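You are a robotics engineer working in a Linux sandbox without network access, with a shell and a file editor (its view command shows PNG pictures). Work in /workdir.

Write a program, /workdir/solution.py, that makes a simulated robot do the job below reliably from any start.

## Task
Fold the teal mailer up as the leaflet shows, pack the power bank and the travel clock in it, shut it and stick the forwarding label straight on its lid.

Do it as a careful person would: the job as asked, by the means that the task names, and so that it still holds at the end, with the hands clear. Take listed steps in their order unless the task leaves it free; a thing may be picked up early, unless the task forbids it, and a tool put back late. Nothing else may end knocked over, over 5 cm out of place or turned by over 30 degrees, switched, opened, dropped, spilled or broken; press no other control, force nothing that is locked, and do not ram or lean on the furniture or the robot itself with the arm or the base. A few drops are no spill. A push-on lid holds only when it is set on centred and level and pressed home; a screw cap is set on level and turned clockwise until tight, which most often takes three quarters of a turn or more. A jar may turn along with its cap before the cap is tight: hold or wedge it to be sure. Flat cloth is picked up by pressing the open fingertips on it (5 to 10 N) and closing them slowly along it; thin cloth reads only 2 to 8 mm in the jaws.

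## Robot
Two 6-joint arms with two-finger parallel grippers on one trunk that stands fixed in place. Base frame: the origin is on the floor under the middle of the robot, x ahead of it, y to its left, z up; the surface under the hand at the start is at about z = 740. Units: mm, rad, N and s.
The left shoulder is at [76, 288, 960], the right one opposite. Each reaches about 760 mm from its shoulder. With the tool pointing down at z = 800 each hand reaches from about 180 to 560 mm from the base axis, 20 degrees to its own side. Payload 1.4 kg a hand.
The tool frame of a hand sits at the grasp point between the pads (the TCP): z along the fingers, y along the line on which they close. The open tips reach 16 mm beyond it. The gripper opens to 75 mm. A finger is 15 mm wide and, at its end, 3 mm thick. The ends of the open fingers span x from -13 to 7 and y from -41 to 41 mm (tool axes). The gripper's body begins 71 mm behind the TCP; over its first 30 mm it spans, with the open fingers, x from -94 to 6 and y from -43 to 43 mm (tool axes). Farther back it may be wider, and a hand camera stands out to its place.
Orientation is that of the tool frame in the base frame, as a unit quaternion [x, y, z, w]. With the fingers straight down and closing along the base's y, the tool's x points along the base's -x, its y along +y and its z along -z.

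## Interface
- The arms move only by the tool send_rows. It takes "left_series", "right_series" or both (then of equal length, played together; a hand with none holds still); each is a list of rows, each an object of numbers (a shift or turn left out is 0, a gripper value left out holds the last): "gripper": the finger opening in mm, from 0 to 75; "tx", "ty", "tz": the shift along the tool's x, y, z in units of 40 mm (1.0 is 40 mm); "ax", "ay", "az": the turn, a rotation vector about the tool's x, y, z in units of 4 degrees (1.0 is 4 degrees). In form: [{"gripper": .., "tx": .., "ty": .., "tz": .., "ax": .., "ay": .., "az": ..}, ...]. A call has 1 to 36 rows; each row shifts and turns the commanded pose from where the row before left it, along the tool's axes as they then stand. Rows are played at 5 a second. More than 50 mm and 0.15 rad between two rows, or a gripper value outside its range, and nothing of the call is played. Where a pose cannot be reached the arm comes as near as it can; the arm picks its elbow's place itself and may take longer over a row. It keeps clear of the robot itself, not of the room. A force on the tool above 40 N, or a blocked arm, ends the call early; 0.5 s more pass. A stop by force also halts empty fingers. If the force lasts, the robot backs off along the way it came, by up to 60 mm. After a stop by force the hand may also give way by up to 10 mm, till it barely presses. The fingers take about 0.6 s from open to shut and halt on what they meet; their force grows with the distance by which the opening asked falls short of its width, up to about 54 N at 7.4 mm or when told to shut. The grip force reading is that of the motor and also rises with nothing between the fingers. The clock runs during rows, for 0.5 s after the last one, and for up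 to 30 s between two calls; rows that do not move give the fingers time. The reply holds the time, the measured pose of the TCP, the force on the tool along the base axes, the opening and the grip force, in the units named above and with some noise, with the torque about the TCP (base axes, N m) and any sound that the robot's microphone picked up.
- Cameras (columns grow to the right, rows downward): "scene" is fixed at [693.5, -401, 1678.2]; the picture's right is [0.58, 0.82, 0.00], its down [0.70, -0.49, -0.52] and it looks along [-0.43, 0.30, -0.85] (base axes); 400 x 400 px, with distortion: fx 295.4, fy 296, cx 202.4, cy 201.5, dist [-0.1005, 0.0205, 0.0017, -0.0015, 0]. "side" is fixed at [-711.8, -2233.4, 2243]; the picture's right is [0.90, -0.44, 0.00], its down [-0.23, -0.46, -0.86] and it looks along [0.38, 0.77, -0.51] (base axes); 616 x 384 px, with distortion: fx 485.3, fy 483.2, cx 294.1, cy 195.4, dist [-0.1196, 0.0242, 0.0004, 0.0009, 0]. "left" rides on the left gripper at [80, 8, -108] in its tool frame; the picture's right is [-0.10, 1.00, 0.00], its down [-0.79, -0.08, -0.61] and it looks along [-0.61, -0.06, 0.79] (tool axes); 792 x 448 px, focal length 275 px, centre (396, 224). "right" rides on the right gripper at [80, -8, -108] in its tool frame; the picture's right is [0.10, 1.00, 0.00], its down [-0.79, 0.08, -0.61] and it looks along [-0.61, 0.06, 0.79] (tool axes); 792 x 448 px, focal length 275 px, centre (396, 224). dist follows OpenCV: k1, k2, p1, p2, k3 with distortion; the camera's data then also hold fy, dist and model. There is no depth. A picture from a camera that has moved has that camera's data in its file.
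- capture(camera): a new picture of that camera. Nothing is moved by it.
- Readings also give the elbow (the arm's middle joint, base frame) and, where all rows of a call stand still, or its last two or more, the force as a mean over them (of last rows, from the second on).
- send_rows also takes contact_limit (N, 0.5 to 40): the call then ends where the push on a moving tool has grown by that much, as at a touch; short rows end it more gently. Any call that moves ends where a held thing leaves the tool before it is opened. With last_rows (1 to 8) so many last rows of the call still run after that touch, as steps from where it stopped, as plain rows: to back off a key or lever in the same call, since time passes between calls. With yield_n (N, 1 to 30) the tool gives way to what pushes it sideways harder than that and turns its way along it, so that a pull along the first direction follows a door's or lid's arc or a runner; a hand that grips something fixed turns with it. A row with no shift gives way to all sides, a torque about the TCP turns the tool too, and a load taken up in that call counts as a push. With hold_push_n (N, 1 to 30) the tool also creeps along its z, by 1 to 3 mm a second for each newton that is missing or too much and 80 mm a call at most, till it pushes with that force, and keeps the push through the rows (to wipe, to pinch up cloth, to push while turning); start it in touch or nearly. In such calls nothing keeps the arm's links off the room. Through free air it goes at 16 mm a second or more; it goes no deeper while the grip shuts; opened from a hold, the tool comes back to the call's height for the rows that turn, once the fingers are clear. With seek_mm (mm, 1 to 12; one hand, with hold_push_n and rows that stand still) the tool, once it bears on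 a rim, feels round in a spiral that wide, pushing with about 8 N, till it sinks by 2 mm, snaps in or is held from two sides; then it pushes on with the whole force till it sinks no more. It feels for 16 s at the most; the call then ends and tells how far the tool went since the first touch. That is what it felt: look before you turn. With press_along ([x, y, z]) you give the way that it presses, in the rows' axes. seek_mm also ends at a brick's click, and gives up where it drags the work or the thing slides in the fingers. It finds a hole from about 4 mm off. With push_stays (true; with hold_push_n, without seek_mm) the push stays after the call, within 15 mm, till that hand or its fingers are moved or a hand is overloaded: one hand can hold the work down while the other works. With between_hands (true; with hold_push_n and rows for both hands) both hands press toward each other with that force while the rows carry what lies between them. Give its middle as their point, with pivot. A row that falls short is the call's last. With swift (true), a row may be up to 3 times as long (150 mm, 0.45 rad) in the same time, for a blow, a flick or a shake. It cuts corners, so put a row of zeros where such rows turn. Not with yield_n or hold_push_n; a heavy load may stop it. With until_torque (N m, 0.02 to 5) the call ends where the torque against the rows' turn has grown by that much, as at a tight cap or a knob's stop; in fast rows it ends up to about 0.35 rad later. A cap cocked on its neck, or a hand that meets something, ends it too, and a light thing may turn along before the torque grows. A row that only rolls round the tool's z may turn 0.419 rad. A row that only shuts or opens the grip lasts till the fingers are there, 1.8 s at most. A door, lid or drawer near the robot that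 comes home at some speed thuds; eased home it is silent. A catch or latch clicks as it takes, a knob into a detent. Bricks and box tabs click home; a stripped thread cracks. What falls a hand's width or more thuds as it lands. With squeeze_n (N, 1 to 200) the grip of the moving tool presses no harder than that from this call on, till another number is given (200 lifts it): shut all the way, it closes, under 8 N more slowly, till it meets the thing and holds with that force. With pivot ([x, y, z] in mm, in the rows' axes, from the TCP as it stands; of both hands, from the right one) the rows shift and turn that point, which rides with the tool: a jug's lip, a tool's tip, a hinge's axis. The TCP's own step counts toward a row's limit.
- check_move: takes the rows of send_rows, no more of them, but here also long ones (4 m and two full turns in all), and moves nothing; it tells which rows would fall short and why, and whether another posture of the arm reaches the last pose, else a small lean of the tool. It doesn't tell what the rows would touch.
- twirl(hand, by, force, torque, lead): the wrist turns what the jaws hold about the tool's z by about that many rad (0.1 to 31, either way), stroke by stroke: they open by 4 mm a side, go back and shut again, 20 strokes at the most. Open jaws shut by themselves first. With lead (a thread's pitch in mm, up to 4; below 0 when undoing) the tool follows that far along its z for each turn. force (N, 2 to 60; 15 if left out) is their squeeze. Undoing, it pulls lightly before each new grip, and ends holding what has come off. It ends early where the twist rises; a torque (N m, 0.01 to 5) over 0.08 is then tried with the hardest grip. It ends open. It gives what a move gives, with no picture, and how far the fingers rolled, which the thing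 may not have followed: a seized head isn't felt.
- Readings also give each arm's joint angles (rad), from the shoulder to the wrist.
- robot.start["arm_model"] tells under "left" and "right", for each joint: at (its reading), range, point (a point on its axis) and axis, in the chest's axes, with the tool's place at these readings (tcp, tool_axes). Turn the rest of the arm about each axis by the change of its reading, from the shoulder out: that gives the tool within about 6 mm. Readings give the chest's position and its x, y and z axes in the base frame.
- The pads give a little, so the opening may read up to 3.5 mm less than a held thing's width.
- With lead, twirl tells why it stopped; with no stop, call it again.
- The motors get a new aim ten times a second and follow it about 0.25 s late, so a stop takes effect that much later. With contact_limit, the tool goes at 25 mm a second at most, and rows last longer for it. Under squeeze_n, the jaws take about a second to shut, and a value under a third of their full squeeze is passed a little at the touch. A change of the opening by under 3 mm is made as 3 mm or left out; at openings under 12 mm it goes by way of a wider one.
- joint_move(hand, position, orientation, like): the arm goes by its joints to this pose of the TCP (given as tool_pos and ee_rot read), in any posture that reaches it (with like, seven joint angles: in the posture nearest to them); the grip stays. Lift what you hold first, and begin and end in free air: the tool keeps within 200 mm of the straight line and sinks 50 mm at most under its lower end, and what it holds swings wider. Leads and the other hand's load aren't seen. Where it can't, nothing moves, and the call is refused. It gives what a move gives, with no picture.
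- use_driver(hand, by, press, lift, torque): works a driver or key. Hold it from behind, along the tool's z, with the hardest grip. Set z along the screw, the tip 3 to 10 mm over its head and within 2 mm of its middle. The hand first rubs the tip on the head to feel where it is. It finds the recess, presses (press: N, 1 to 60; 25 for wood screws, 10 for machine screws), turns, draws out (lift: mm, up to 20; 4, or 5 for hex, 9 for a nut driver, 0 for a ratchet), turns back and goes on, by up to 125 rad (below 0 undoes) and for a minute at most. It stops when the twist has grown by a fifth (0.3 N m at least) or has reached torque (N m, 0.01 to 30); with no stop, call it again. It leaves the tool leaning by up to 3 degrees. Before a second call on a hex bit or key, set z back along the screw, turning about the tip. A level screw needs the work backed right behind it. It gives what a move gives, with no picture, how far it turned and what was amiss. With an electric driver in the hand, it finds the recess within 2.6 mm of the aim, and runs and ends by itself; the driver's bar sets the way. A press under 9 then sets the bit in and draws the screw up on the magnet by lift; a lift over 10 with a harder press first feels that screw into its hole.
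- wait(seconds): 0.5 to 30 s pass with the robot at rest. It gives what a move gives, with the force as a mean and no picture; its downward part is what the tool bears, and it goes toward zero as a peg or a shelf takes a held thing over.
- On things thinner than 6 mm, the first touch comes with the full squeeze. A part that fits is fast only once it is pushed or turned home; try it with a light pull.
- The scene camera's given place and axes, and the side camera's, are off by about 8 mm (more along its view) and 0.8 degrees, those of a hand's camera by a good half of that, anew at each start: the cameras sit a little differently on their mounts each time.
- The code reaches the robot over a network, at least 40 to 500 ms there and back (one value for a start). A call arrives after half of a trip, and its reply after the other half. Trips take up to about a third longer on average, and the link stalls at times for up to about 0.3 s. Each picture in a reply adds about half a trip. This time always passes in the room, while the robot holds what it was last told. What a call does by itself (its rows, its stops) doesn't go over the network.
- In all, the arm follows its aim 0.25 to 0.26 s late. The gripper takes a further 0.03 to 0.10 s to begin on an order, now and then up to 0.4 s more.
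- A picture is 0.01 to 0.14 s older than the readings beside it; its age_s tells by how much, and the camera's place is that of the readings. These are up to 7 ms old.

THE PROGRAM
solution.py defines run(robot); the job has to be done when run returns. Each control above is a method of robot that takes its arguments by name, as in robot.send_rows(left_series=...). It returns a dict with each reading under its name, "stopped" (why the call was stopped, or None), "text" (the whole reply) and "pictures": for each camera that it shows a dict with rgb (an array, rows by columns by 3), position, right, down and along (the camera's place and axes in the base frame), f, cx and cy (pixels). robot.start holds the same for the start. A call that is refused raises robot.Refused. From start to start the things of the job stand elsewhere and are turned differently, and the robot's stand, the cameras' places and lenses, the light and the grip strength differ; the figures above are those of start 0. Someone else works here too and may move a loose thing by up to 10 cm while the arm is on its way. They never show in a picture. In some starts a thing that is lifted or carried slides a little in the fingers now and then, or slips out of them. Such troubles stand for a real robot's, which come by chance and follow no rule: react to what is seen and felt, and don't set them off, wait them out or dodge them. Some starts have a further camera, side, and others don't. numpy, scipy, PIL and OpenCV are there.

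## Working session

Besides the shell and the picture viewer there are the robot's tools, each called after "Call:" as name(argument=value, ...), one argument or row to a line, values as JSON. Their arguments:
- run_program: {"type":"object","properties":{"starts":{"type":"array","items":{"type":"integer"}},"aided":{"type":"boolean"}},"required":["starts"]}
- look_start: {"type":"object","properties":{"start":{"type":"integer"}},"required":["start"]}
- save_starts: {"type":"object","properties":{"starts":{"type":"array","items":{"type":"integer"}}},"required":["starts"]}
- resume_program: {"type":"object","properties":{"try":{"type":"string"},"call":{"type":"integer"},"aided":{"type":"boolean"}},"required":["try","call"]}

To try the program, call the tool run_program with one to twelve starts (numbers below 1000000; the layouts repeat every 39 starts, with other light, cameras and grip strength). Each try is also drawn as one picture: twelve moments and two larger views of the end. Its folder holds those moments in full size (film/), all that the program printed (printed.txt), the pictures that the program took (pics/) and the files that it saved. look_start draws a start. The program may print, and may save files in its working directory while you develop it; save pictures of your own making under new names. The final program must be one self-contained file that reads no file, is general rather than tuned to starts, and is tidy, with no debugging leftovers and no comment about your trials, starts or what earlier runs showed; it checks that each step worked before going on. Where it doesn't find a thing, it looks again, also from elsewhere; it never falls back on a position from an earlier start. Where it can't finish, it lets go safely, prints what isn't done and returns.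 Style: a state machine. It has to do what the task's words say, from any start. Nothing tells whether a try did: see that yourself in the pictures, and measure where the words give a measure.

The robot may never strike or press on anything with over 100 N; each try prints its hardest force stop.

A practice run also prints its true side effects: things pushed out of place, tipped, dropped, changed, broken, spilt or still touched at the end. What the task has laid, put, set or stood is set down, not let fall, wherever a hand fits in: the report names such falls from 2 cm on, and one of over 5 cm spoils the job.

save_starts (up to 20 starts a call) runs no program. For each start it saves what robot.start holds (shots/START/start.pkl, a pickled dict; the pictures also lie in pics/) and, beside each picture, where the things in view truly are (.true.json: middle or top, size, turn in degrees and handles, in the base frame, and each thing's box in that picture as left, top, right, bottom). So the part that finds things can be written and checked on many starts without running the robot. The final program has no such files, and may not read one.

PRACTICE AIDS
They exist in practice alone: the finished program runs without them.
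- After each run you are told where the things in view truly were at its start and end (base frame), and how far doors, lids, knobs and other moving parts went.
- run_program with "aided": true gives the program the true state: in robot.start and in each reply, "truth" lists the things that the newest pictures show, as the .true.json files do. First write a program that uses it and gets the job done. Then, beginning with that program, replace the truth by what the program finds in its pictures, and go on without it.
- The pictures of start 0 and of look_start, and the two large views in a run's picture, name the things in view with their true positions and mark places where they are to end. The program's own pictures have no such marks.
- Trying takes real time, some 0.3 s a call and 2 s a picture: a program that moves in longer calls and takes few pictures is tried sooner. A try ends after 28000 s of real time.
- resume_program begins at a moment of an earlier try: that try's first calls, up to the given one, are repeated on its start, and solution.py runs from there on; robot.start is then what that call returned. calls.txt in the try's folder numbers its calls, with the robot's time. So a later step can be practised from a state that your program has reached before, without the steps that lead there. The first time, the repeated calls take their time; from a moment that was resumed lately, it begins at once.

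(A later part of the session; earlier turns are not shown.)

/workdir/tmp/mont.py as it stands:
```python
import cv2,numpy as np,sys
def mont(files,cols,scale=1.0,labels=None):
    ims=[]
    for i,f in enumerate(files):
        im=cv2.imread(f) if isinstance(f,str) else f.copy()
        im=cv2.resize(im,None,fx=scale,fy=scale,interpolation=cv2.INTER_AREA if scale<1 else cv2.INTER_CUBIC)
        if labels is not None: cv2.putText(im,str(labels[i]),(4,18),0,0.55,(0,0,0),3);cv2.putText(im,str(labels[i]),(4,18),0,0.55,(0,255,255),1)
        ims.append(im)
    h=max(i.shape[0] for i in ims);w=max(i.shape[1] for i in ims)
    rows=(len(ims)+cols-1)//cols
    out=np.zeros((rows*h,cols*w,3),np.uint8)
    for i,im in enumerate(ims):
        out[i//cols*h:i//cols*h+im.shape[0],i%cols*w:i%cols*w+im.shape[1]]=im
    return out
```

```bash
cd /workdir && cat src/geom.py src/kin.py src/model.py
```

```text
import numpy as np
import cv2
from scipy.spatial.transform import Rotation

TABLE_Z = 740.0
CARD = 2.8


def unit(v):
    v = np.asarray(v, float)
    return v / np.linalg.norm(v)


def turn(axis, degrees):
    """Rotation matrix about an axis."""
    return cv2.Rodrigues(unit(axis) * np.radians(degrees))[0]


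def rot_x(degrees):
    return turn((1, 0, 0), degrees)


def rot_y(degrees):
    return turn((0, 1, 0), degrees)


def rot_z(degrees):
    return turn((0, 0, 1), degrees)


def rot_exp(vector):
    return cv2.Rodrigues(np.asarray(vector, float))[0]


def rot_log(matrix):
    return Rotation.from_matrix(matrix).as_rotvec()


def frame(rotation=None, origin=(0, 0, 0)):
    T = np.eye(4)
    if rotation is not None:
        T[:3, :3] = rotation
    T[:3, 3] = origin
    return T


def inverse(T):
    return frame(T[:3, :3].T, -T[:3, :3].T @ T[:3, 3])


def apply(T, points):
    return np.asarray(points, float) @ T[:3, :3].T + T[:3, 3]


def wrap(degrees):
    return (degrees + 180.0) % 360.0 - 180.0


def orthonormal(matrix):
    u, _, vt = np.linalg.svd(matrix)
    return u @ vt


# ---------------------------------------------------------------- arm kinematics

JOINTS = [0, 1, 3, 4, 5, 6]
DOWN = np.diag([-1.0, 1.0, -1.0])


def cross(a, b):
    a, b = np.asarray(a, float), np.asarray(b, float)
    return a[..., [1, 2, 0]] * b[..., [2, 0, 1]] - a[..., [2, 0, 1]] * b[..., [1, 2, 0]]


class Chain:
    """The nominal chain of one arm, as the motors' readings describe it."""

    def __init__(self, model, chest):
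        self.at = np.array(model['at'])[JOINTS]
        self.limits = np.array(model['range'])[JOINTS]
        self.points = apply(chest, np.array(model['point'])[JOINTS])
        self.axes = np.array([unit(chest[:3, :3] @ model['axis'][j]) for j in JOINTS])
        self.tool = chest @ frame(orthonormal(np.array(model['tool_axes']).T), model['tcp'])

    def forward(self, q):
        """Tool frame, joint points and joint axes."""
        R, t = np.eye(3), np.zeros(3)
        points, axes = np.empty((6, 3)), np.empty((6, 3))
        for i in range(6):
            points[i], axes[i] = R @ self.points[i] + t, R @ self.axes[i]
            R = R @ rot_exp(self.axes[i] * (q[i] - self.at[i]))
            t = points[i] - R @ self.points[i]
        return frame(R, t) @ self.tool, points, axes

    def solve(self, goal, q, rounds=40):
        """Joint angles for a tool frame, and by how much they miss it (mm)."""
        q = np.array(q, float)
        for _ in range(rounds):
            T, points, axes = self.forward(q)
            error = np.r_[goal[:3, 3] - T[:3, 3], 200 * cv2.Rodrigues(goal[:3, :3] @ T[:3, :3].T)[0].ravel()]
            if np.linalg.norm(error) < 0.03:
                break
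            J = np.r_[cross(axes, T[:3, 3] - points).T, 200 * axes.T]
            step = np.linalg.solve(J.T @ J + 20 * np.eye(6), J.T @ error)
            q = np.clip(q + step * min(1.0, 0.4 / (np.abs(step).max() + 1e-9)), *self.limits.T)
        return q, np.linalg.norm(error)


def camera_mount(side):
    """The hand camera's nominal frame in the tool frame; side is +1 for the left hand."""
    axes = [[-0.0975 * side, 0.9952, 0], [-0.7867, -0.077 * side, -0.6125], [-0.6095, -0.06 * side, 0.7905]]
    return frame(orthonormal(np.array(axes).T), [80, 7.9 * side, -107.8])


class ArmModel:
    """Where the tool and its camera truly are, given the motors' angles and the arm's error terms.

    The terms: base shift and tilt (6), joint zeros (6), sag per unit load (6), play (6), camera mount (6).
    """
    SIZE = 30
    MEAN = np.r_[0, 0, -2, 0, -0.5, 0, np.zeros(6), 0, 0.03, 0.21, 0.46, 0.45, 0,
                 -0.17, -0.06, -0.02, 0, -0.08, -0.02, np.zeros(6)]
    SPREAD = np.r_[3, 3, 5, 0.6, 0.6, 0.3, 2.5, 1.5, 1.5, 3, 2, 2, 0.01, 0.05, 0.1, 0.25, 0.25, 0.01,
                   np.full(6, 0.06), 4, 4, 9, 0.5, 0.5, 0.5]

    def __init__(self, chain, side):
        self.chain, self.side = chain, side
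        self.mount = camera_mount(side)
        self.terms = self.MEAN.copy()

    def load(self, q):
        """Gravity's torque on each joint (N m), from rough link masses."""
        T, points, axes = self.chain.forward(q)
        centres = np.r_[(points[1:5] + points[2:6]) / 2, [apply(T, (-40, 0, -100))]]
        masses = np.array([1.3, 1.0, 0.45, 0.4, 0.7])
        torque = np.zeros(6)
        for j in range(1, 6):
            lever = masses[j - 1:] @ (centres[j - 1:] - points[j])
            torque[j] = 0.00981 * (axes[j, 1] * lever[0] - axes[j, 0] * lever[1])
        return torque - (0, 8, 5, 0, 0, 0)

    def base(self, terms):
        shoulder = self.chain.points[0]
        R = rot_exp(np.radians(terms[3:6]))
        return frame(R, shoulder + terms[:3] - R @ shoulder)

    def bend(self, terms, load, lean):
        return np.radians(terms[6:12] + terms[12:18] * load + terms[18:24] * lean)

    def tool(self, q, lean=0.0):
        return self.base(self.terms) @ self.chain.forward(q + self.bend(self.terms, self.load(q), lean))[0]

    def true_mount(self, terms):
        return self.mount @ frame(rot_exp(np.radians(terms[27:30])), terms[24:27])

    def camera(self, terms, q, load, lean):
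        """The camera's frame, and its shift and turn (base axes) per unit of each term."""
        base = self.base(terms)
        T, points, axes = self.chain.forward(q + self.bend(terms, load, lean))
        C = base @ T @ self.true_mount(terms)
        points, axes = apply(base, points), axes @ base[:3, :3].T

        def turns(about, through):
            return np.radians(np.r_[cross(about, C[:3, 3] - through).T, about.T])
        joints = turns(axes, points)
        return C, np.c_[np.eye(6, 3), turns(np.eye(3), points[0]), joints, joints * load, joints * lean,
                        np.r_[C[:3, :3], np.zeros((3, 3))], turns(C[:3, :3].T, C[:3, 3])]

    def solve(self, goal, q):
        """Motor angles that bring the tool truly to a frame, and the miss (mm)."""
        goal = inverse(self.base(self.terms)) @ goal
        bend = self.bend(self.terms, self.load(q), 0.0)
        links, miss = self.chain.solve(goal, q + bend)
        q = links - self.bend(self.terms, self.load(links - bend), 0.0)
        return q, miss + 200 * np.abs(q - np.clip(q, *self.chain.limits.T)).max()


# ---------------------------------------------------------------- the mailer's shape
#
# Box frame: origin in the middle of the floor panel, in the card's middle plane; x along the long side
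# (+x is the side named R), +y toward the lid, z up. Outlines are given as they lie in the flat blank.

FLOOR_X, FLOOR_Y = 88.2, 56.5
WALL = 63.0
EAR_X, WING_X = 85.0, 77.0
TOP_X, INNER_X, INNER_END = 151.2, 158.2, 217.0
LID_Y, TUCK_Y, TUCK_END, FRONT_END = 119.5, 229.0, 286.0, 117.3


def arc(x, y, radius, start, end, count):
    return [(x + radius * np.cos(a), y + radius * np.sin(a)) for a in np.radians(np.linspace(start, end, count))]


def mirrored(half):
    return half + [(-x, y) for x, y in half[::-1]]


def blank_panels():
    """name: (parent, point on the crease, crease axis, outline)."""
    panels = {
        'floor': (None, (0, 0), (1, 0), mirrored([(FLOOR_X, -FLOOR_Y), (FLOOR_X, FLOOR_Y)])),
        'front': ('floor', (0, -FLOOR_Y), (-1, 0),
                  mirrored(arc(0, -FRONT_END, 10.5, 67, 0, 3) + [(EAR_X, -FRONT_END), (EAR_X, -FLOOR_Y)])),
        'back': ('floor', (0, FLOOR_Y), (1, 0), mirrored([(EAR_X, FLOOR_Y), (EAR_X, LID_Y)])),
        'lid': ('back', (0, LID_Y), (1, 0), mirrored([(WING_X, LID_Y), (WING_X, TUCK_Y)])),
        'tuck': ('lid', (0, TUCK_Y), (1, 0), mirrored([(72, TUCK_Y)] + arc(50, TUCK_END - 22, 22, 0, 90, 5))),
    }
    ear = [(EAR_X, 59.5), (133, 59.5), (135.6, 62), (135.6, 100.3), (112, 113.9), (EAR_X, 116)]
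    wing = [(WING_X, 122.5), (88, 124), (102, 132), (118.5, 149.5), (130, 168), (130, 203), (WING_X, 222)]
    for side, s in (('R', 1), ('L', -1)):
        def sided(points):
            return [(s * x, y) for x, y in points]
        for name, parent, crease, outline in (
                ('front_ear', 'front', EAR_X, [(x, -y) for x, y in ear]),
                ('back_ear', 'back', EAR_X, ear),
                ('wing', 'lid', WING_X, wing),
                ('outer', 'floor', FLOOR_X, [(FLOOR_X, -57), (TOP_X, -57), (TOP_X, 57), (FLOOR_X, 57)]),
                ('top', 'outer' + side, TOP_X, [(TOP_X, -53.2), (INNER_X, -53.2), (INNER_X, 53.2), (TOP_X, 53.2)]),
                ('inner', 'top' + side, INNER_X, [(INNER_X, -53.2), (INNER_END, -50), (INNER_END, 50), (INNER_X, 53.2)])):
            panels[name + side] = (parent, (s * crease, 0), (0, -s), sided(outline))
    return panels


class Blank:
    """Panels and creases of the mailer. A shape is an array of crease angles in degrees, one a panel."""

    def __init__(self):
        panels = blank_panels()
        self.names = list(panels)
        self.index = {name: i for i, name in enumerate(self.names)}
        self.parent = [self.index.get(p[0], -1) for p in panels.values()]
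        self.pivot = np.array([(*p[1], 0) for p in panels.values()], float)
        self.axis = np.array([(*p[2], 0) for p in panels.values()], float)
        self.outlines = [self.anticlockwise(np.array(p[3], float)) for p in panels.values()]
        self.count = len(self.names)
        self.carries = np.eye(self.count, dtype=bool)
        for i in range(1, self.count):
            self.carries[:, i] |= self.carries[:, self.parent[i]]
        self.chart = np.full((960, 960), -1, np.int8)
        for i, outline in enumerate(self.outlines):
            cv2.fillPoly(self.chart, [np.round(self.to_chart(outline) * 16).astype(np.int32)], i, shift=4)
        self.sample_edges()

    @staticmethod
    def anticlockwise(outline):
        following = np.roll(outline, -1, 0)
        area = (outline[:, 0] * following[:, 1] - outline[:, 1] * following[:, 0]).sum()
        return outline if area > 0 else outline[::-1]

    @staticmethod
    def to_chart(points):
        return (points + (240, 160)) * 2

    def panel_at(self, points):
        """The panel that holds each point of the flat blank, or -1."""
        cell = np.clip(np.round(self.to_chart(points)), 0, 959).astype(int)
        return self.chart[cell[..., 1], cell[..., 0]]

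    def sample_edges(self, spacing=4.0):
        points, along, owner = [], [], []
        for i, outline in enumerate(self.outlines):
            for a, b in zip(outline, np.roll(outline, -1, 0)):
                length = np.linalg.norm(b - a)
                count = int(round(length / spacing)) if length > 7.5 else 0
                for t in (np.arange(count) + 0.5) / max(count, 1):
                    points.append((*(a + (b - a) * t), 0))
                    along.append((*(b - a) / length, 0))
                    owner.append(i)
        self.edge, self.along, self.owner = np.array(points), np.array(along), np.array(owner)
        self.outward = np.c_[self.along[:, 1], -self.along[:, 0], self.along[:, 2]]
        self.neighbour = self.panel_at((self.edge + 0.9 * self.outward)[:, :2])

    def frames(self, shape):
        """For each panel, the transform from flat-blank coordinates to the box frame."""
        out = np.empty((self.count, 4, 4))
        out[0] = np.eye(4)
        for i in range(1, self.count):
            R = rot_exp(self.axis[i] * np.radians(shape[i]))
            out[i] = out[self.parent[i]] @ frame(R, self.pivot[i] - R @ self.pivot[i])
        return out

    def cast(self, frames, eye, targets):
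        """Per panel, the fraction of the way from the eye to each target at which it is hit (inf: missed)."""
        R, t = frames[:, :3, :3], frames[:, :3, 3]
        origin = np.einsum('kji,kj->ki', R, eye - t)
        rays = (targets - eye) @ R
        depth = -origin[:, 2:] / np.where(np.abs(rays[..., 2]) < 1e-6, 1e-6, rays[..., 2])
        hit = self.panel_at(origin[:, None, :2] + depth[..., None] * rays[..., :2])
        return np.where((hit == np.arange(self.count)[:, None]) & (depth > 0), depth, np.inf)


BLANK = Blank()
```

```bash
cd /workdir && cat src/edges.py src/estimate.py
```

```text
# ---------------------------------------------------------------- pictures

class View:
    """A picture with its lens, and the colour measures that tell card, table and gripper apart."""

    def __init__(self, picture):
        self.rgb = np.asarray(picture['rgb'])[..., :3]
        self.focal = np.array([picture['f'], picture.get('fy', picture['f'])], float)
        self.centre = np.array([picture['cx'], picture['cy']], float) - 0.5
        axes = np.array([picture['right'], picture['down'], picture['along']], float).T
        self.stated = frame(orthonormal(axes), picture['position'])
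        if 'dist' in picture:
            K = np.array([[self.focal[0], 0, self.centre[0]], [0, self.focal[1], self.centre[1]], [0, 0, 1]])
            self.rgb = cv2.undistort(np.ascontiguousarray(self.rgb), K, np.array(picture['dist'], float))
        smooth = cv2.GaussianBlur(self.rgb.astype(np.float32), (0, 0), 0.7)
        r, g, b = smooth[..., 0], smooth[..., 1], smooth[..., 2]
        self.teal = (g - r) / (g + r + 20)
        self.wood = (r - b) / (r + b + 40)
        self.red, self.green = r.copy(), g.copy()
        self.size = np.array(self.rgb.shape[1::-1])

    def project(self, points):
        """Pixels of points given in the camera's frame."""
        return points[..., :2] / np.maximum(points[..., 2:], 1.0) * self.focal + self.centre

    def rays(self, pixels):
        flat = (np.asarray(pixels, float) - self.centre) / self.focal
        return np.concatenate([flat, np.ones_like(flat[..., :1])], -1)

    def inside(self, pixels, margin=3):
        return ((pixels >= margin) & (pixels < self.size - margin)).all(-1)


def sample(image, pixels):
    """Values of an image at a two-dimensional array of pixels."""
    pixels = np.clip(pixels, -1e4, 1e4).astype(np.float32)
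    return cv2.remap(image, pixels[..., 0], pixels[..., 1], cv2.INTER_LINEAR, borderMode=cv2.BORDER_REPLICATE)


def peaks(strength, offsets):
    """Place and height of each row's highest peak, to a fraction of a step."""
    rows = np.arange(len(strength))
    k = np.clip(strength.argmax(1), 1, strength.shape[1] - 2)
    a, b, c = strength[rows, k - 1], strength[rows, k], strength[rows, k + 1]
    shift = np.clip(0.5 * (a - c) / np.minimum(a - 2 * b + c, -1e-6), -1, 1)
    return offsets[k] + shift * (offsets[1] - offsets[0]), b


def fingertip_pixels(views):
    """The two open fingertips in a hand's pictures: the only things that stay dark in all of them."""
    liveliness = [2.0 * v.rgb.max(-1) - v.rgb.min(-1) for v in views]
    image = cv2.GaussianBlur(np.percentile(liveliness, 70, axis=0).astype(np.float32), (0, 0), 0.6)
    image = cv2.resize(image[140:260, 270:522], None, fx=4, fy=4, interpolation=cv2.INTER_LINEAR)
    tips = []
    for start in (0, 504):
        half = image[:, start:start + 504]
        dark, bright = np.percentile(half[-60:], 10), np.median(half[:160])
        count, labels, stats, _ = cv2.connectedComponentsWithStats((half < (dark + bright) / 2).astype(np.uint8))
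        if count < 2:
            return None
        rows, columns = np.nonzero(labels == 1 + stats[1:, cv2.CC_STAT_AREA].argmax())
        cap = rows < rows.min() + 8
        tips.append(((columns[cap].mean() + start + 0.5) / 4 + 269.5, rows.min() / 4 + 139.5))
    return np.array(tips)


# ---------------------------------------------------------------- what is believed about arms and mailer

HANDS = ('left', 'right')
SIDE = {'left': 1, 'right': -1}
TIP = np.array([6.0, 39.2, 15.0])


class Shot:
    """A hand camera's picture with the motor angles at which it was taken."""

    def __init__(self, hand, view, q, load, lean, slack=1.0):
        self.hand, self.view, self.q, self.load, self.lean, self.slack = hand, view, q, load, lean, slack
        self.camera = None


class Edges:
    """Places in one picture at which edges of the card were found."""

    def __init__(self, shot, points, owner, normal, found, weight, sought):
        self.shot, self.points, self.owner, self.normal = shot, points, owner, normal
        self.found, self.weight, self.sought = found, weight, sought
        self.miss = np.zeros(len(points))


class Belief:
    """One Gaussian over both arms' error terms, the mailer's place and its crease angles."""
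    ARM = {'left': slice(0, ArmModel.SIZE), 'right': slice(ArmModel.SIZE, 2 * ArmModel.SIZE)}
    PLACE = slice(2 * ArmModel.SIZE, 2 * ArmModel.SIZE + 6)
    SHAPE = slice(PLACE.stop, PLACE.stop + BLANK.count)
    SIZE = SHAPE.stop
    WOBBLE = np.array([0.7, 0.7, 0.7, 0.2, 0.2, 0.2])

    def __init__(self, models):
        self.models = models
        self.mean = np.r_[ArmModel.MEAN, ArmModel.MEAN, 400, 0, TABLE_Z + CARD / 2, 0, 0, -90, np.zeros(BLANK.count)]
        self.cov = np.diag(np.r_[ArmModel.SPREAD, ArmModel.SPREAD, 30, 30, 0.05, 0.02, 0.02, 8,
                                 np.full(BLANK.count, 0.02)] ** 2)

    def box(self, mean=None):
        place = (self.mean if mean is None else mean)[self.PLACE]
        return frame(rot_z(place[5]) @ rot_exp(np.radians([place[3], place[4], 0])), place[:3])

    @property
    def shape(self):
        return self.mean[self.SHAPE]

    def angle(self, name):
        return self.shape[BLANK.index[name]]

    def doubt(self, name):
        i = self.SHAPE.start + BLANK.index[name]
        return np.sqrt(self.cov[i, i])

    def reset(self, i, value, spread):
        self.cov[i, :] = self.cov[:, i] = 0
        self.cov[i, i], self.mean[i] = spread ** 2, value

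    def expect(self, name, angle, spread):
        self.reset(self.SHAPE.start + BLANK.index[name], angle, spread)

    def put(self, x, y, yaw, shift, twist):
        for k, value, spread in ((0, x, shift), (1, y, shift), (5, yaw, twist)):
            self.reset(self.PLACE.start + k, value, spread)

    def loosen(self, shift, twist):
        for k, spread in ((0, shift), (1, shift), (5, twist)):
            self.cov[self.PLACE.start + k, self.PLACE.start + k] += spread ** 2

    def publish(self):
        for hand in HANDS:
            self.models[hand].terms = self.mean[self.ARM[hand]].copy()

    def see_fingertips(self, hand, view, pixels):
        """Fix the camera's place on the hand from where it sees the open fingertips."""
        model, part = self.models[hand], self.ARM[hand]
        tips = np.array([TIP * (1, -1, 1), TIP])

        def pixels_at(terms):
            return view.project(apply(inverse(model.true_mount(terms)), tips)).ravel()
        mean = self.mean.copy()
        for _ in range(4):
            now = pixels_at(mean[part])
            H = np.zeros((4, self.SIZE))
            for k in range(24, 30):
                H[:, part.start + k] = (pixels_at(mean[part] + 0.01 * np.eye(ArmModel.SIZE)[k]) - now) / 0.01
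            gain = self.cov @ H.T @ np.linalg.inv(H @ self.cov @ H.T + 0.3 ** 2 * np.eye(4))
            mean = self.mean + gain @ (pixels.ravel() - now + H @ (mean - self.mean))
        if np.abs(pixels_at(mean[part]) - pixels.ravel()).max() > 1.5:
            return False
        self.mean, self.cov = mean, self.cov - gain @ H @ self.cov
        self.publish()
        return True

    def camera(self, shot, mean, wobble):
        C, J = self.models[shot.hand].camera(mean[self.ARM[shot.hand]], shot.q, shot.load, shot.lean)
        return frame(rot_exp(np.radians(wobble[3:])) @ C[:3, :3], C[:3, 3] + wobble[:3]), J

    def find_edges(self, shot, C, mean, reach):
        """Seek the card's outline across each edge that the camera should see, within reach pixels."""
        view, frames = shot.view, BLANK.frames(mean[self.SHAPE])
        to_camera = inverse(C) @ self.box(mean)
        eye = inverse(to_camera)[:3, 3]
        R, t = frames[BLANK.owner, :3, :3], frames[BLANK.owner, :3, 3]
        middle, along, outward = (np.einsum('nij,nj->ni', R, v) for v in (BLANK.edge, BLANK.along, BLANK.outward))
        middle, face = middle + t, R[:, :, 2]
        sight = middle - eye
        distance = np.linalg.norm(sight, axis=1)
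        across = cross(along, sight)
        across /= np.linalg.norm(across, axis=1)[:, None] + 1e-9
        across *= np.where((across * outward).sum(1) < 0, -1, 1)[:, None]
        lift = np.sign((across * face).sum(1)) * CARD / 2
        rim = middle + lift[:, None] * face
        seen = apply(to_camera, rim)
        pixels = view.project(seen)
        keep = (seen[:, 2] > 20) & view.inside(pixels, 6) & (np.abs((along * sight).sum(1)) < 0.97 * distance)
        step = (distance / view.focal[0])[:, None] * across
        hits = BLANK.cast(frames, eye, middle - 0.5 * outward)
        keep &= ~(hits < 1 - 4.0 / distance).any(0)
        for pixels_out in (2.0, 5.0):
            keep &= ~np.isfinite(BLANK.cast(frames, eye, rim + pixels_out * step)).any(0)
        chosen = np.flatnonzero(keep)
        if len(chosen) < 5:
            return None
        pixels = pixels[chosen]
        tangent = view.project(apply(to_camera, (rim + along)[chosen])) - pixels
        normal = np.c_[tangent[:, 1], -tangent[:, 0]] / (np.linalg.norm(tangent, axis=1)[:, None] + 1e-9)
        normal *= np.sign(((view.project(apply(to_camera, (rim + step)[chosen])) - pixels) * normal).sum(1))[:, None]
        offsets = np.arange(-reach - 4, reach + 4.01, 0.5)
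        line = pixels[:, None] + offsets[None, :, None] * normal[:, None]
        teal, wood, red = sample(view.teal, line), sample(view.wood, line), sample(view.red, line)
        rise = (red[:, 9:-7] - red[:, 7:-9]) * ((teal[:, :-16] > 0.12) & (wood[:, 16:] > 0.08))
        offsets = offsets[8:-8]
        shift, height = peaks(rise * np.exp(-(offsets / reach) ** 2 / 4), offsets)
        good = height > 4
        points = BLANK.edge[chosen] + lift[chosen, None] * (0, 0, 1)
        return Edges(shot, points[good], BLANK.owner[chosen][good], normal[good],
                     (pixels + shift[:, None] * normal)[good], np.ones(good.sum()), len(chosen))

    def linearise(self, edges, C, camera_jacobian, mean):
        """Pixel misses of the found edges, and their change with the state and with the picture's wobble."""
        view, box = edges.shot.view, self.box(mean)
        frames = box @ BLANK.frames(mean[self.SHAPE])
        world = np.einsum('nij,nj->ni', frames[edges.owner, :3, :3], edges.points) + frames[edges.owner, :3, 3]
        seen = apply(inverse(C), world)
        seen[:, 2] = np.maximum(seen[:, 2], 5.0)
        edges.miss = ((edges.found - view.project(seen)) * edges.normal).sum(1)
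        scaled = edges.normal * view.focal / seen[:, 2:]
        pull = np.c_[scaled, -(scaled * seen[:, :2]).sum(1) / seen[:, 2]] @ C[:3, :3].T
        by_camera = -np.c_[pull, cross(world - C[:3, 3], pull)]
        J = np.zeros((len(world), self.SIZE))
        J[:, self.ARM[edges.shot.hand]] = by_camera @ camera_jacobian
        box_axes = np.c_[box[:3, :2], (0, 0, 1)]
        J[:, self.PLACE] = np.c_[pull, np.radians(cross(world - box[:3, 3], pull) @ box_axes)]
        axes = np.einsum('kij,kj->ki', frames[:, :3, :3], BLANK.axis)
        pivots = np.einsum('kij,kj->ki', frames[:, :3, :3], BLANK.pivot) + frames[:, :3, 3]
        swing = cross(world, pull) @ axes.T - pull @ cross(axes, pivots).T
        J[:, self.SHAPE] = np.radians(swing) * BLANK.carries[:, edges.owner].T
        J[:, self.SHAPE.start] = 0
        return J, by_camera * np.r_[1, 1, 1, np.radians([1, 1, 1])]

    def fit(self, shots, reaches=(14, 9, 6, 4, 3), start=None):
        """Fit the pictures. Gives the mean, covariance and edges; the belief itself is left as it is."""
        size = self.SIZE + 6 * len(shots)
        prior = np.r_[self.mean, np.zeros(size - self.SIZE)]
        knowledge = np.zeros((size, size))
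        knowledge[:self.SIZE, :self.SIZE] = np.linalg.inv(self.cov)
        wobbles = [slice(self.SIZE + 6 * i, self.SIZE + 6 * i + 6) for i in range(len(shots))]
        for shot, part in zip(shots, wobbles):
            knowledge[part, part] = np.diag((shot.slack * self.WOBBLE) ** -2)
        x = prior.copy()
        if start is not None:
            x[:self.SIZE] = start
        for reach in reaches:
            found = [self.find_edges(shot, self.camera(shot, x, x[part])[0], x, reach)
                     for shot, part in zip(shots, wobbles)]
            for _ in range(3):
                H, g = knowledge.copy(), knowledge @ (prior - x)
                for shot, part, edges in zip(shots, wobbles, found):
                    shot.camera, camera_jacobian = self.camera(shot, x, x[part])
                    if edges is None or not len(edges.points):
                        continue
                    J = np.zeros((len(edges.points), size))
                    J[:, :self.SIZE], J[:, part] = self.linearise(edges, shot.camera, camera_jacobian, x)
                    noise = 0.3 * reach
                    weight = edges.weight / noise ** 2 / (1 + (edges.miss / noise) ** 2)
                    H += J.T @ (J * weight[:, None])
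                    g += J.T @ (edges.miss * weight)
                x = x + np.linalg.solve(H, g)
        return x[:self.SIZE], np.linalg.inv(H)[:self.SIZE, :self.SIZE], [e for e in found if e is not None]

    def adopt(self, mean, cov):
        self.mean, self.cov = mean.copy(), (cov + cov.T) / 2
        self.publish()
```

```bash
cd /workdir && cat src/motion.py src/dev.py src/lab.py; cat dry.py pics.py; ls runs tmp
```

```text
# ---------------------------------------------------------------- moving the arms

def blend(A, B, t, point=(0, 0, 0)):
    """A frame part way from A to B; the given tool point goes in a straight line."""
    R = A[:3, :3] @ rot_exp(t * rot_log(A[:3, :3].T @ B[:3, :3]))
    return frame(R, (1 - t) * apply(A, point) + t * apply(B, point) - R @ point)


def apart(A, B, point=(0, 0, 0)):
    """Distance (mm) and angle (degrees) between two frames."""
    angle = np.degrees(np.linalg.norm(rot_log(A[:3, :3].T @ B[:3, :3])))
    return np.linalg.norm(apply(A, point) - apply(B, point)), angle


def densify(start, goals, step, angle=5.0, point=(0, 0, 0)):
    """Frames, one a row, that lead from start through the goals."""
    path = []
    for goal in goals:
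        distance, twist = apart(start, goal, point)
        count = max(1, int(np.ceil(max(distance / step, twist / angle) - 1e-6)))
        path += [blend(start, goal, (i + 1) / count, point) for i in range(count)]
        start = goal
    return path


class Unreachable(Exception):
    pass


class Arm:
    """One arm: its readings, the pose last commanded, and rows that make up for the joints' friction."""
    FRICTION = np.radians([0.33, 1.1, 0.65, 0.45, 0.62, 0.45])

    def __init__(self, hand, start):
        self.hand, self.side = hand, SIDE[hand]
        chest = frame(orthonormal(np.array(start['chest axes']).T), start['chest position'])
        self.chain = Chain(start['arm_model'][hand], chest)
        self.model = ArmModel(self.chain, self.side)
        self.friction, self.bias = self.FRICTION.copy(), np.zeros(6)
        self.read(start)
        self.resync()
        self.opening = 75.0 if self.width > 70 else self.width

    def read(self, reply):
        self.stated = frame(Rotation.from_quat(reply[self.hand + '_ee_rot']).as_matrix(), reply[self.hand + '_tool_pos'])
        self.q = self.chain.solve(self.stated, np.array(reply[self.hand + '_joint angles'])[JOINTS])[0]
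        self.width = reply[self.hand + '_grip_width']
        self.force = np.array(reply[self.hand + '_contact_force'])

    def resync(self):
        self.command, self.q_command = self.stated.copy(), self.q.copy()

    @property
    def lean(self):
        """Which way each joint is being urged, from -1 to 1."""
        return np.clip((self.q_command - self.q - self.bias) / self.friction, -1, 1)

    @property
    def tool(self):
        return self.model.tool(self.q, self.lean)

    def joint_path(self, frames, q=None):
        q, path = self.q if q is None else q, []
        for T in frames:
            q, miss = self.model.solve(T, q)
            if miss > 1.0:
                raise Unreachable(f'the {self.hand} hand cannot reach {np.round(T[:3, 3])}')
            path.append(q)
        return path

    def commands(self, path):
        """Joint commands that lead each joint by its friction along a path of wanted angles."""
        lead, last, out = self.lean * self.friction, self.q, []
        for q in path:
            lead = np.clip(lead + 12 * (q - last), -self.friction, self.friction)
            out.append(np.clip(q + lead + self.bias, *(self.chain.limits + (0.004, -0.004)).T))
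            last = q
        return out

    def rows(self, commands, openings):
        rows = []
        for q, opening in zip(commands, openings):
            T = self.chain.forward(q)[0]
            step = inverse(self.command) @ T
            values = np.r_[step[:3, 3] / 40, np.degrees(rot_log(step[:3, :3])) / 4]
            rows.append(dict(zip(('tx', 'ty', 'tz', 'ax', 'ay', 'az'), map(float, values))))
            if opening is not None:
                rows[-1]['gripper'] = self.opening = float(opening)
            self.command, self.q_command = T, q
        return rows

    def even(self, commands):
        """The same commands with steps put in wherever one would be too long for a row."""
        out, last = [], self.q_command
        for q in commands:
            distance, angle = apart(self.chain.forward(last)[0], self.chain.forward(q)[0])
            count = int(np.ceil(max(distance / 46, angle / 8.0, 1e-6)))
            out += [last + (q - last) * (i + 1) / count for i in range(count)]
            last = q
        return out


class Rig:
    """Both arms and the robot that plays their rows."""

    def __init__(self, robot):
        self.robot, self.reply = robot, robot.start
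        self.arms = {hand: Arm(hand, robot.start) for hand in HANDS}
        self.sounds = ''

    def read(self, reply):
        self.reply = reply
        for arm in self.arms.values():
            arm.read(reply)

    def play(self, commands, openings=None, rest=0, **options):
        """Play joint commands (per hand). Returns False if the robot stopped or fell short."""
        commands = {hand: self.arms[hand].even(list(c)) or [self.arms[hand].q_command] for hand, c in commands.items()}
        length = max(len(c) for c in commands.values()) + rest
        commands = {hand: c + [c[-1]] * (length - len(c)) for hand, c in commands.items()}
        for first in range(0, length, 36):
            series = {}
            for hand, c in commands.items():
                part = c[first:first + 36]
                series[hand + '_series'] = self.arms[hand].rows(part, [(openings or {}).get(hand)] * len(part))
            self.read(self.robot.send_rows(**series, **options))
            if self.reply['stopped'] or 'short by' in self.reply['text']:
                for hand in commands:
                    self.arms[hand].resync()
                return False
        return True

    def follow(self, hand, frames, opening=None, rest=0, **options):
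        arm = self.arms[hand]
        return self.play({hand: arm.commands(arm.joint_path(frames))}, {hand: opening}, rest, **options)

    def move(self, hand, goals, step=30.0, angle=6.0, point=(0, 0, 0), **options):
        goals = goals if isinstance(goals, list) else [goals]
        return self.follow(hand, densify(self.arms[hand].tool, goals, step, angle, point), **options)

    def shot(self, hand, slack=1.0):
        arm = self.arms[hand]
        view = View(self.robot.capture(camera=hand)['pictures'][hand])
        q = arm.chain.solve(view.stated @ inverse(arm.model.mount), arm.q)[0]
        return Shot(hand, view, q, arm.model.load(q), arm.lean, slack)


import pickle, time, sys, os
np.set_printoptions(precision=1, suppress=True, linewidth=200)

class Log:
    def __init__(s, robot):
        s.robot = robot; s.start = robot.start; s.Refused = robot.Refused; s.n = 0; s.truth = {}
        s.f = open('log.pkl', 'wb'); s.dump('start', {}, robot.start)
    def dump(s, name, kw, r):
        r = dict(r); r['pictures'] = {c: {k: v for k, v in p.items() if k != 'rgb'} for c, p in r.get('pictures', {}).items()}
        s.now = {t['name']: t for t in r.get('truth', [])}; s.truth.update(s.now)
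        pickle.dump((s.n, name, kw, r, time.time()), s.f); s.f.flush()
        for l in r.get('text', '').split('\n'):
            if 'short' in l or 'stopped' in l or 'sound' in l or 'hear' in l or 'click' in l: print('   !!', s.n, l)
    def __getattr__(s, name):
        def call(**kw):
            s.n += 1
            r = getattr(s.robot, name)(**kw); s.dump(name, kw, r); return r
        return call

SHORT = {'teal mailer ' + k: v for k, v in {'front wall': 'front', 'back wall': 'back', 'lid': 'lid', 'tuck flap': 'tuck', **{f'{a} {b}': c + d for a, d in (('left', 'L'), ('right', 'R')) for b, c in (('front ear', 'front_ear'), ('back ear', 'back_ear'), ('lid wing', 'wing'), ('outer wall', 'outer'), ('wall top', 'top'), ('inner wall', 'inner'))}}.items()}
def true_angles(log): return {SHORT[n]: t['now'] for n, t in log.now.items() if n in SHORT}
def show_truth(log, tag=''):
    m = log.now.get('teal mailer', {})
    print('   T', log.n, tag, m.get('centre'), m.get('yaw'), m.get('tilt'), ' '.join(f'{k}={v:.0f}' for k, v in sorted(true_angles(log).items()) if abs(v) > 0.5))


CLOSED_TIP = np.array([0.0, 0.0, 16.0])
HOME = {'left': [230, 330, 960], 'right': [230, -330, 960]}


def pointing(along, camera_side):
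    z = unit(along)
    x = unit(np.asarray(camera_side, float) - z * np.dot(camera_side, z))
    return np.c_[x, cross(z, x), z]


def at(R, place, point=CLOSED_TIP):
    return frame(R, np.asarray(place, float) - R @ point)


class Lab:
    def __init__(s, robot, resume=None):
        s.robot = Log(robot); s.out = open('dev.txt', 'w')
        st = pickle.load(open(resume, 'rb')) if resume else None
        if st:
            now = s.robot.start
            s.robot.start = st['start']; s.robot.n = st['n']
        s.first = {k: v for k, v in s.robot.start.items() if k != 'pictures'}
        s.rig = Rig(s.robot); s.arms = s.rig.arms
        s.belief = Belief({h: s.arms[h].model for h in HANDS})
        if st:
            s.belief.adopt(st['mean'], st['cov']); s.rig.read(st['reply']); s.robot.truth.update(st['truth'])
            for h in HANDS: s.arms[h].__dict__.update(st['arms'][h])

    def say(s, *a):
        print(s.robot.n, *a, file=s.out, flush=True)

    def save(s, name):
        arms = {h: {k: v for k, v in a.__dict__.items() if k not in ('chain', 'model')} for h, a in s.arms.items()}
        reply = {k: v for k, v in s.rig.reply.items() if k != 'pictures'}
        pickle.dump(dict(start=s.first, n=s.robot.n, mean=s.belief.mean, cov=s.belief.cov, reply=reply, arms=arms, truth=s.robot.truth), open(f'ck_{name}.pkl', 'wb'))
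        s.say('checkpoint', name)

    def settle(s, hand, T, rounds=3, tolerance=1.0, point=CLOSED_TIP):
        arm = s.arms[hand]
        for _ in range(rounds):
            if apart(arm.tool, T, point)[0] < tolerance: break
            q = arm.joint_path([T])[0]; e = q - arm.q
            urge = arm.q_command - arm.q
            need = np.sign(e) * arm.friction + arm.bias
            moving = np.abs(e) > np.radians(0.08)
            new = np.where(moving, np.where(np.sign(e) * (urge - need) > -0.3 * arm.friction, urge, need) + e, urge)
            s.rig.play({hand: [arm.q + new]}, rest=2)
        return apart(arm.tool, T, point)[0]

    def tip(s, hand, point=CLOSED_TIP):
        return apply(inverse(s.belief.box()) @ s.arms[hand].tool, point)

    def state(s, tag=''):
        m = s.robot.now.get('teal mailer', {})
        s.say(tag, '| tips', *(s.tip(h) for h in HANDS), 'F', *(s.arms[h].force for h in HANDS), '| box', m.get('centre'), m.get('yaw'), m.get('tilt'),
              ' '.join(f'{k}={v:.0f}' for k, v in sorted(true_angles(s.robot).items()) if abs(v) > 0.5))

    def snap(s, tag='', cams=('scene',)):
        for c in cams: s.robot.capture(camera=c)
        s.state(tag)

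    def calibrate(s, count=6):
        m = s.robot.truth['teal mailer']; c = np.array(m['centre']); rng = np.random.default_rng(2)
        s.belief.put(c[0], c[1], m['yaw'], 15, 3)
        for h in HANDS: s.rig.move(h, frame(DOWN, HOME[h]))
        shots = {h: [] for h in HANDS}
        for h in HANDS:
            arm, sg = s.arms[h], SIDE[h]
            while len(shots[h]) < count:
                p = c + [rng.uniform(-130, 100), sg*rng.uniform(-40, 200), 0]; p[2] = rng.uniform(800, 900)
                R = rot_z(-sg*rng.uniform(-40, 110)) @ rot_y(rng.uniform(-30, 25)) @ rot_x(rng.uniform(-35, 35)) @ DOWN
                cam = p + R @ [80, 0, -108]; v = R @ unit([-.45, 0, .89])
                hit = cam + v*(740-cam[2])/v[2]
                if v[2] > -0.4 or np.linalg.norm(hit-c) > 130 or p[0] < 280 or (p[2] < 860 and p[1] > 170): continue
                try: path = np.array(arm.joint_path(densify(arm.tool, [frame(R, p)], 30, 6)))
                except Unreachable: continue
                if np.minimum(path-arm.chain.limits[:, 0], arm.chain.limits[:, 1]-path)[2:].min(initial=1) < .12 or path[:, 2].min() < .6: continue
                s.rig.move(h, frame(R, p), rest=4, opening=75); shots[h].append(s.rig.shot(h))
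            s.rig.move(h, [frame(None, [0, 0, 20]) @ arm.tool, frame(DOWN, HOME[h])])
            s.say(h, 'tips', s.belief.see_fingertips(h, shots[h][0].view, fingertip_pixels([x.view for x in shots[h]])))
        for i in range(count):
            for h in HANDS:
                mean, cov, ed = s.belief.fit([shots[h][i]], (30, 20, 14, 9, 6, 4, 3) if i < 3 else (9, 6, 4, 3)); s.belief.adopt(mean, cov)
                s.say(h, len(ed[0].miss), ed[0].sought, np.median(abs(ed[0].miss)).round(2), s.belief.mean[s.belief.PLACE])

    def pose(s, along, camera_side, place, point=CLOSED_TIP):
        return s.belief.box() @ at(pointing(along, camera_side), place, point)

    STIFF = np.array([55, 70, 70, 22, 12, 12.0])

    def urge(s, hand, frames, force, way=None, point=CLOSED_TIP, **kw):
        """Follow frames while bearing with a force (box axes) at the point."""
        arm = s.arms[hand]; B = s.belief.box()[:3, :3]; out = []
        path = arm.joint_path(frames); forces = np.broadcast_to(np.asarray(force, float), (len(path), 3))
        plain = arm.commands(path)
        for q, f, c in zip(path, forces, plain):
            T, P, A = arm.chain.forward(q); J = cross(A, apply(T, point) - P)
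            if way is not None:
                rate = np.linalg.solve(np.r_[J.T, A.T], np.r_[B @ unit(way), 0, 0, 0])
                c = q + arm.bias + arm.friction * np.clip(rate * 2500, -1, 1)
            out.append(c + (J @ (B @ f)) / 1000 / s.STIFF)
        opening = kw.pop('opening', None)
        return s.rig.play({hand: out}, {hand: opening}, **kw)
"""Kinematic dry run of solution.py: catches crashes and unreachable poses."""
import sys,os,pickle,runpy,numpy as np
os.makedirs('/workdir/tmp/dry',exist_ok=True);os.chdir('/workdir/tmp/dry')
S=runpy.run_path('/workdir/solution.py');G=S['run'].__globals__
Rotation=G['Rotation']
class Fake:
    class Refused(Exception):pass
    def __init__(s):
        s.start=pickle.load(open('/workdir/shots/3/start.pkl','rb'));s.arms=None
        import json
        s.start['truth']=json.load(open('/workdir/shots/3/pics/000_scene.true.json'))['things']
    def link(s):
        if s.arms is None:
            import gc
            rig=[o for o in gc.get_objects() if type(o).__name__=='Rig'][0]
            s.rig=rig;s.arms=rig.arms;s.q={h:a.q.copy() for h,a in s.arms.items()};s.w={h:a.width for h,a in s.arms.items()};s.clock=0
    def reply(s):
        r=dict(s.start);r['pictures']={};r['stopped']=None;r['text']='';r['clock']=s.clock
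        for h,a in s.arms.items():
            T=a.chain.forward(s.q[h])[0];r[h+'_tool_pos']=T[:3,3];r[h+'_ee_rot']=Rotation.from_matrix(T[:3,:3]).as_quat()
            r[h+'_joint angles']=np.insert(s.q[h],2,0);r[h+'_grip_width']=s.w[h]
        return r
    def send_rows(s,**kw):
        s.link()
        for h,a in s.arms.items():
            rows=kw.get(h+'_series')
            if not rows:continue
            assert len(rows)<=36
            for r in rows:
                assert 40*np.linalg.norm([r.get(k,0) for k in('tx','ty','tz')])<=50 and np.radians(4*np.linalg.norm([r.get(k,0) for k in('ax','ay','az')]))<=.15
                if 'gripper' in r: s.w[h]=r['gripper']
            s.q[h]=a.q_command-np.clip(a.q_command-s.q[h],-a.friction,a.friction);n=len(rows)
        s.clock+=.7+.2*n
        return s.reply()
    def wait(s,seconds): s.link();s.clock+=seconds;return s.reply()
    def check_move(s,**kw): return {'text':''}
    def capture(s,camera):
        s.link();p=dict(s.start['pictures'][camera]);p['rgb']=np.zeros_like(p['rgb'])
        if camera in s.arms:
            a=s.arms[camera];C=a.chain.forward(s.q[camera])[0]@a.model.mount
            p.update(position=C[:3,3],right=C[:3,0],down=C[:3,1],along=C[:3,2])
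        return {'pictures':{camera:p},'truth':s.start['truth'],'text':''}
f=Fake();S['run'](f);print('dry ok, clock',round(f.clock))
import sys,glob,cv2
sys.path.insert(0,'/workdir/tmp')
from mont import mont
import argparse
a=argparse.ArgumentParser();a.add_argument('-d',default='');a.add_argument('-c',default='');a.add_argument('-n',type=int,default=6);a.add_argument('-s',type=float,default=0.8);a.add_argument('-k',type=int,default=2);a.add_argument('-f',default='');a.add_argument('--crop',default='');a.add_argument('--film',action='store_true')
a=a.parse_args()
d=sorted(glob.glob('/workdir/runs/'+a.d+'*'))[-1]
fs=sorted(glob.glob(d+('/film/*.png' if a.film else '/pics/*'+a.c+'*.png')),key=lambda f:(len(f.split('/')[-1].split('_')[0]),f))
if a.f: fs=[f for f in fs if f.split('/')[-1].split('_')[0].lstrip('0') in a.f.split(',')]
else: fs=fs[-a.n:]
ims=[cv2.imread(f) for f in fs]
if a.crop: x0,y0,x1,y1=map(int,a.crop.split(','));ims=[i[y0:y1,x0:x1] for i in ims]
cv2.imwrite('/workdir/tmp/a.png',mont(ims,a.k,a.s,[f.split('/')[-1][:-4] for f in fs]));print(d,[f.split('/')[-1] for f in fs])
runs:
003_start3
004_start3
005_start3
006_start1
006_start24
006_start28
007_start24
007_start28
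008_start3
009_start3
010_start3
011_start3
012_start3
013_start3
014_start3
015_start3
016_start3
017_start3
018_start3
019_start3
020_start3

tmp:
a.png
avg.png
b.png
calib.pkl
calib2.py
calib3.py
calib_fit.py
dry
flatfit.py
kin.py
lib.py
mont.py
outline.py
rect.py
scene0.png
scene1.png
t1.py
t2.py
t3.py
t4.py
t5.py
t6.py
t7.py
t8.py
```

View /workdir/start0/pics/000_scene.png

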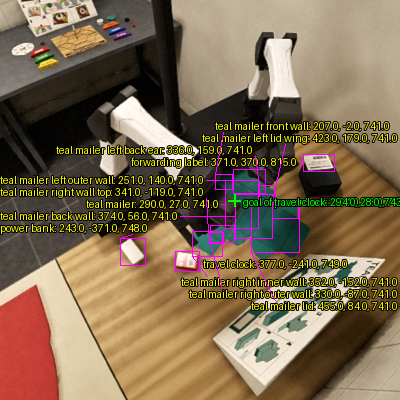

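```bash
cd /workdir && cat exp.py; ls runs/017_start3 runs/017_start3/film runs/017_start3/pics; cat runs/017_start3/dev.txt | cut -c1-220; python3 pics.py -d 017 --film -n 2 -s 0.9 -k 1
```

```text
import re

def row_to(A, B):
    step = inverse(A) @ B
    return dict(zip(('tx', 'ty', 'tz', 'ax', 'ay', 'az'), map(float, np.r_[step[:3, 3] / 40, np.degrees(rot_log(step[:3, :3])) / 4])))

def run(robot):
    L = Lab(robot, '/workdir/runs/008_start3/ck_cal.pkl'); rig = L.rig; A, B = L.arms['left'], L.arms['right']
    rng = np.random.default_rng(0); rec = []
    def orient(sg):
        return rot_z(-sg * rng.uniform(0, 100)) @ rot_y(-rng.uniform(-15, 65)) @ rot_x(rng.uniform(-25, 25)) @ DOWN @ rot_z(rng.uniform(-120, 120))
    def ok(arm, frames):
        q = arm.q
        for T in frames:
            q, miss = arm.chain.solve(T, q)
            if miss > 1 or np.minimum(q - arm.chain.limits[:, 0], arm.chain.limits[:, 1] - q).min() < .05: return None
        return q
    t0 = time.time()
    for wl, wr in ((0, 0), (75, 75), (75, 0)):
        rig.play({'left': [], 'right': []}, {'left': wl, 'right': wr}, rest=4); n = 0
        while n < (3 if 'dry' in os.getcwd() else 170):
            TB = frame(orient(-1), [rng.uniform(330, 450), rng.uniform(-80, 20), rng.uniform(780, 850)])
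            d = unit([rng.uniform(-1, 1), 1, rng.uniform(-.3, .6)]); R = orient(1)
            g = TB[:3, 3] + rng.normal(size=3) * 25
            T0, T1 = frame(R, g + 270 * d), frame(R, g - 30 * d)
            if T0[2, 3] < 745: continue
            qb = ok(B, densify(B.command, [TB], 120, 25))
            if qb is None or ok(A, densify(A.command, [T0, frame(R, g + 40 * d)], 120, 25)) is None: continue
            n += 1
            rows = [row_to(A.command, T0)] + [row_to(T0, frame(R, T0[:3, 3] - 20 * d))] * 14
            r = L.robot.robot.check_move(left_series=rows, right_series=[row_to(B.command, TB)] + [{}] * 14)['text']
            m = re.search(r'left hand would fall short: row (\d+)', r)
            if not m or 'right hand would fall short: row 1' in r and re.search(r'right hand would fall short: row 1\D', r) or m.group(1) == '1' or 'other arm' not in r:
                rec.append(dict(kind='skip', text=r)); continue
            k = int(m.group(1)); Ta = frame(R, T0[:3, 3] - 20 * (k - 2) * d)
            rows = [row_to(A.command, T0), row_to(T0, Ta)] + [row_to(Ta, frame(R, Ta[:3, 3] - 2 * d))] * 13
            r2 = L.robot.robot.check_move(left_series=rows, right_series=[row_to(B.command, TB)] + [{}] * 14)['text']
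            m = re.search(r'left hand would fall short: row (\d+)', r2)
            if not m: rec.append(dict(kind='skip', text=r2)); continue
            Ts = frame(R, Ta[:3, 3] - 2 * (int(m.group(1)) - 2.5) * d)
            rec.append(dict(kind='hit', A=Ts, B=TB, d=d, qa=ok(A, densify(A.command, [T0, Ts], 120, 25)), qb=qb, w=(wl, wr), text=r2, text1=r))
            if time.time() - t0 > 1500: break
        pickle.dump(rec, open('rec.pkl', 'wb'))
    L.say(time.time() - t0, sum(r['kind'] == 'hit' for r in rec), len(rec))
    for r in rec[:6]: L.say(r['kind'], r['text'])
runs/017_start3:
calls.txt
ck_closed.pkl
ck_pressed.pkl
ck_rolled.pkl
dev.txt
film
film.png
log.pkl
pics
printed.txt
solution.py

runs/017_start3/film:
00_55s.png
01_64s.png
02_64s.png
03_69s.png
04_74s.png
05_74s.png
06_79s.png
07_79s.png
08_84s.png
09_90s.png
10_90s.png
11_93s.png

runs/017_start3/pics:
050_left.json
050_left.png
051_left.json
051_left.png
055_left.json
055_left.png
057_left.json
057_left.png
062_left.json
062_left.png
064_left.json
064_left.png
070_left.json
070_left.png
072_left.json
072_left.png
39 resumed | tips [-59.3 -83.9  -1.9] [ 379.5 -235.5  203.3] F [-5.8  1.8  6.4] [ 2.  -0.4  0.9] | box [458.0, 48.0, 741.0] -90.0 0 
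40 down [array([ -59.2, -120.6,   -2.9]), array([-59.3, -46.1,  -0.4])] | tips [-59.3 -83.3  -1.6] [ 379.6 -235.6  203.1] F [-5.   0.1 18.5] [2.5 0.9 1.7] | box [458.0, 48.0, 741.0] -90.0 0 
41 tilt -0.8098702868400252 [array([ -59.3, -120.6,   -2.9]), array([-59.3, -46.1,  -0.5])] | tips [-59.3 -83.4  -1.7] [ 379.6 -235.6  203.1] F [-6.8 -0.1 19.3] [ 2.1 -1.1  0.7] | box [458.0, 48.0, 741.0] -90.0 0 
42 pic | tips [-59.3 -83.4  -1.7] [ 379.6 -235.6  203.1] F [-6.8 -0.1 19.3] [ 2.1 -1.1  0.7] | box [458.0, 48.0, 741.0] -90.0 0 
42 checkpoint pressed
44 close 69.3 [array([ -59.2, -115.5,   -3.2]), array([-59.2, -46.3,  -0.9])] | tips [-59.2 -80.9  -2. ] [ 379.6 -235.8  203.1] F [-8.   2.9 16.9] [1.7 0.2 0.4] | box [458.0, 48.0, 741.0] -90.0 0 front=1
44 checkpoint closed
45 roll 1 69.3 [array([ -59.1, -115.6,   -1.2]), array([-59. , -46.3,  -0.7])] | tips [-59.1 -80.9  -0.9] [ 379.7 -235.8  203.1] F [-7.9  1.  16.9] [2.1 0.3 0.8] | box [458.0, 48.0, 741.0] -90.0 0 front=2
46 roll 4 69.3 [array([ -59.5, -115.7,    2.3]), array([-59.5, -46.5,  -0.6])] | tips [-59.5 -81.1   0.9] [ 379.7 -235.9  203. ] F [-8.5  0.8 15.4] [1.8 0.7 1.2] | box [458.0, 48.0, 741.0] -90.0 0 front=5
47 roll 8 69.0 [array([ -59.7, -114.5,    7.9]), array([-59.6, -46. ,  -0.2])] | tips [-59.6 -80.3   3.8] [ 379.7 -235.9  203. ] F [-7.2  1.  15.3] [ 1.8  0.  -0.2] | box [458.0, 48.0, 741.0] -90.0 0 front=10
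48 pic | tips [-59.6 -80.3   3.8] [ 379.7 -235.9  203. ] F [-7.2  1.  15.3] [ 1.8  0.  -0.2] | box [458.0, 48.0, 741.0] -90.0 0 front=10
49 roll 14 68.7 [array([ -59.8, -113.2,   15.5]), array([-59.9, -46.3,  -0.1])] | tips [-59.8 -79.8   7.7] [ 379.7 -236.   203. ] F [-6.7  1.2 12.9] [ 2.4 -0.5  0.8] | box [458.0, 48.0, 741.0] -90.0 0 front=18
50 pic | tips [-59.8 -79.8   7.7] [ 379.7 -236.   203. ] F [-6.7  1.2 12.9] [ 2.4 -0.5  0.8] | box [458.0, 48.0, 741.0] -90.0 0 front=18
51 roll 20 53.4 [array([-59.5, -99.8,  17.8]), array([-60. , -49.3,   0.3])] | tips [-59.8 -74.5   9.1] [ 379.5 -235.8  203.2] F [-3.8  1.2 11. ] [1.  1.  0.1] | box [456.0, 48.0, 741.0] -89.0 0 front=4
52 roll 24 17.7 [array([-59. , -74.8,   7.7]), array([-59. , -58.5,   0.7])] | tips [-59.  -66.7   4.2] [ 379.5 -235.9  203.3] F [-4.3  1.5  7.9] [2.2 1.  0.6] | box [450.0, 48.0, 741.0] -89.0 0 front=4
52 checkpoint rolled
54 later 17.7 | tips [-59.  -66.7   4.2] [ 379.5 -235.9  203.3] F [-4.3  1.5  7.9] [2.2 1.  0.6] | box [447.0, 48.0, 742.0] -88.0 0 front=4
56 open | tips [-48.8 -82.9  10.8] [ 379.5 -236.3  203.2] F [-0.5 -2.  11.9] [1.5 0.4 0.3] | box [447.0, 48.0, 742.0] -88.0 0 front=4
/workdir/runs/017_start3 ['10_90s.png', '11_93s.png']
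```

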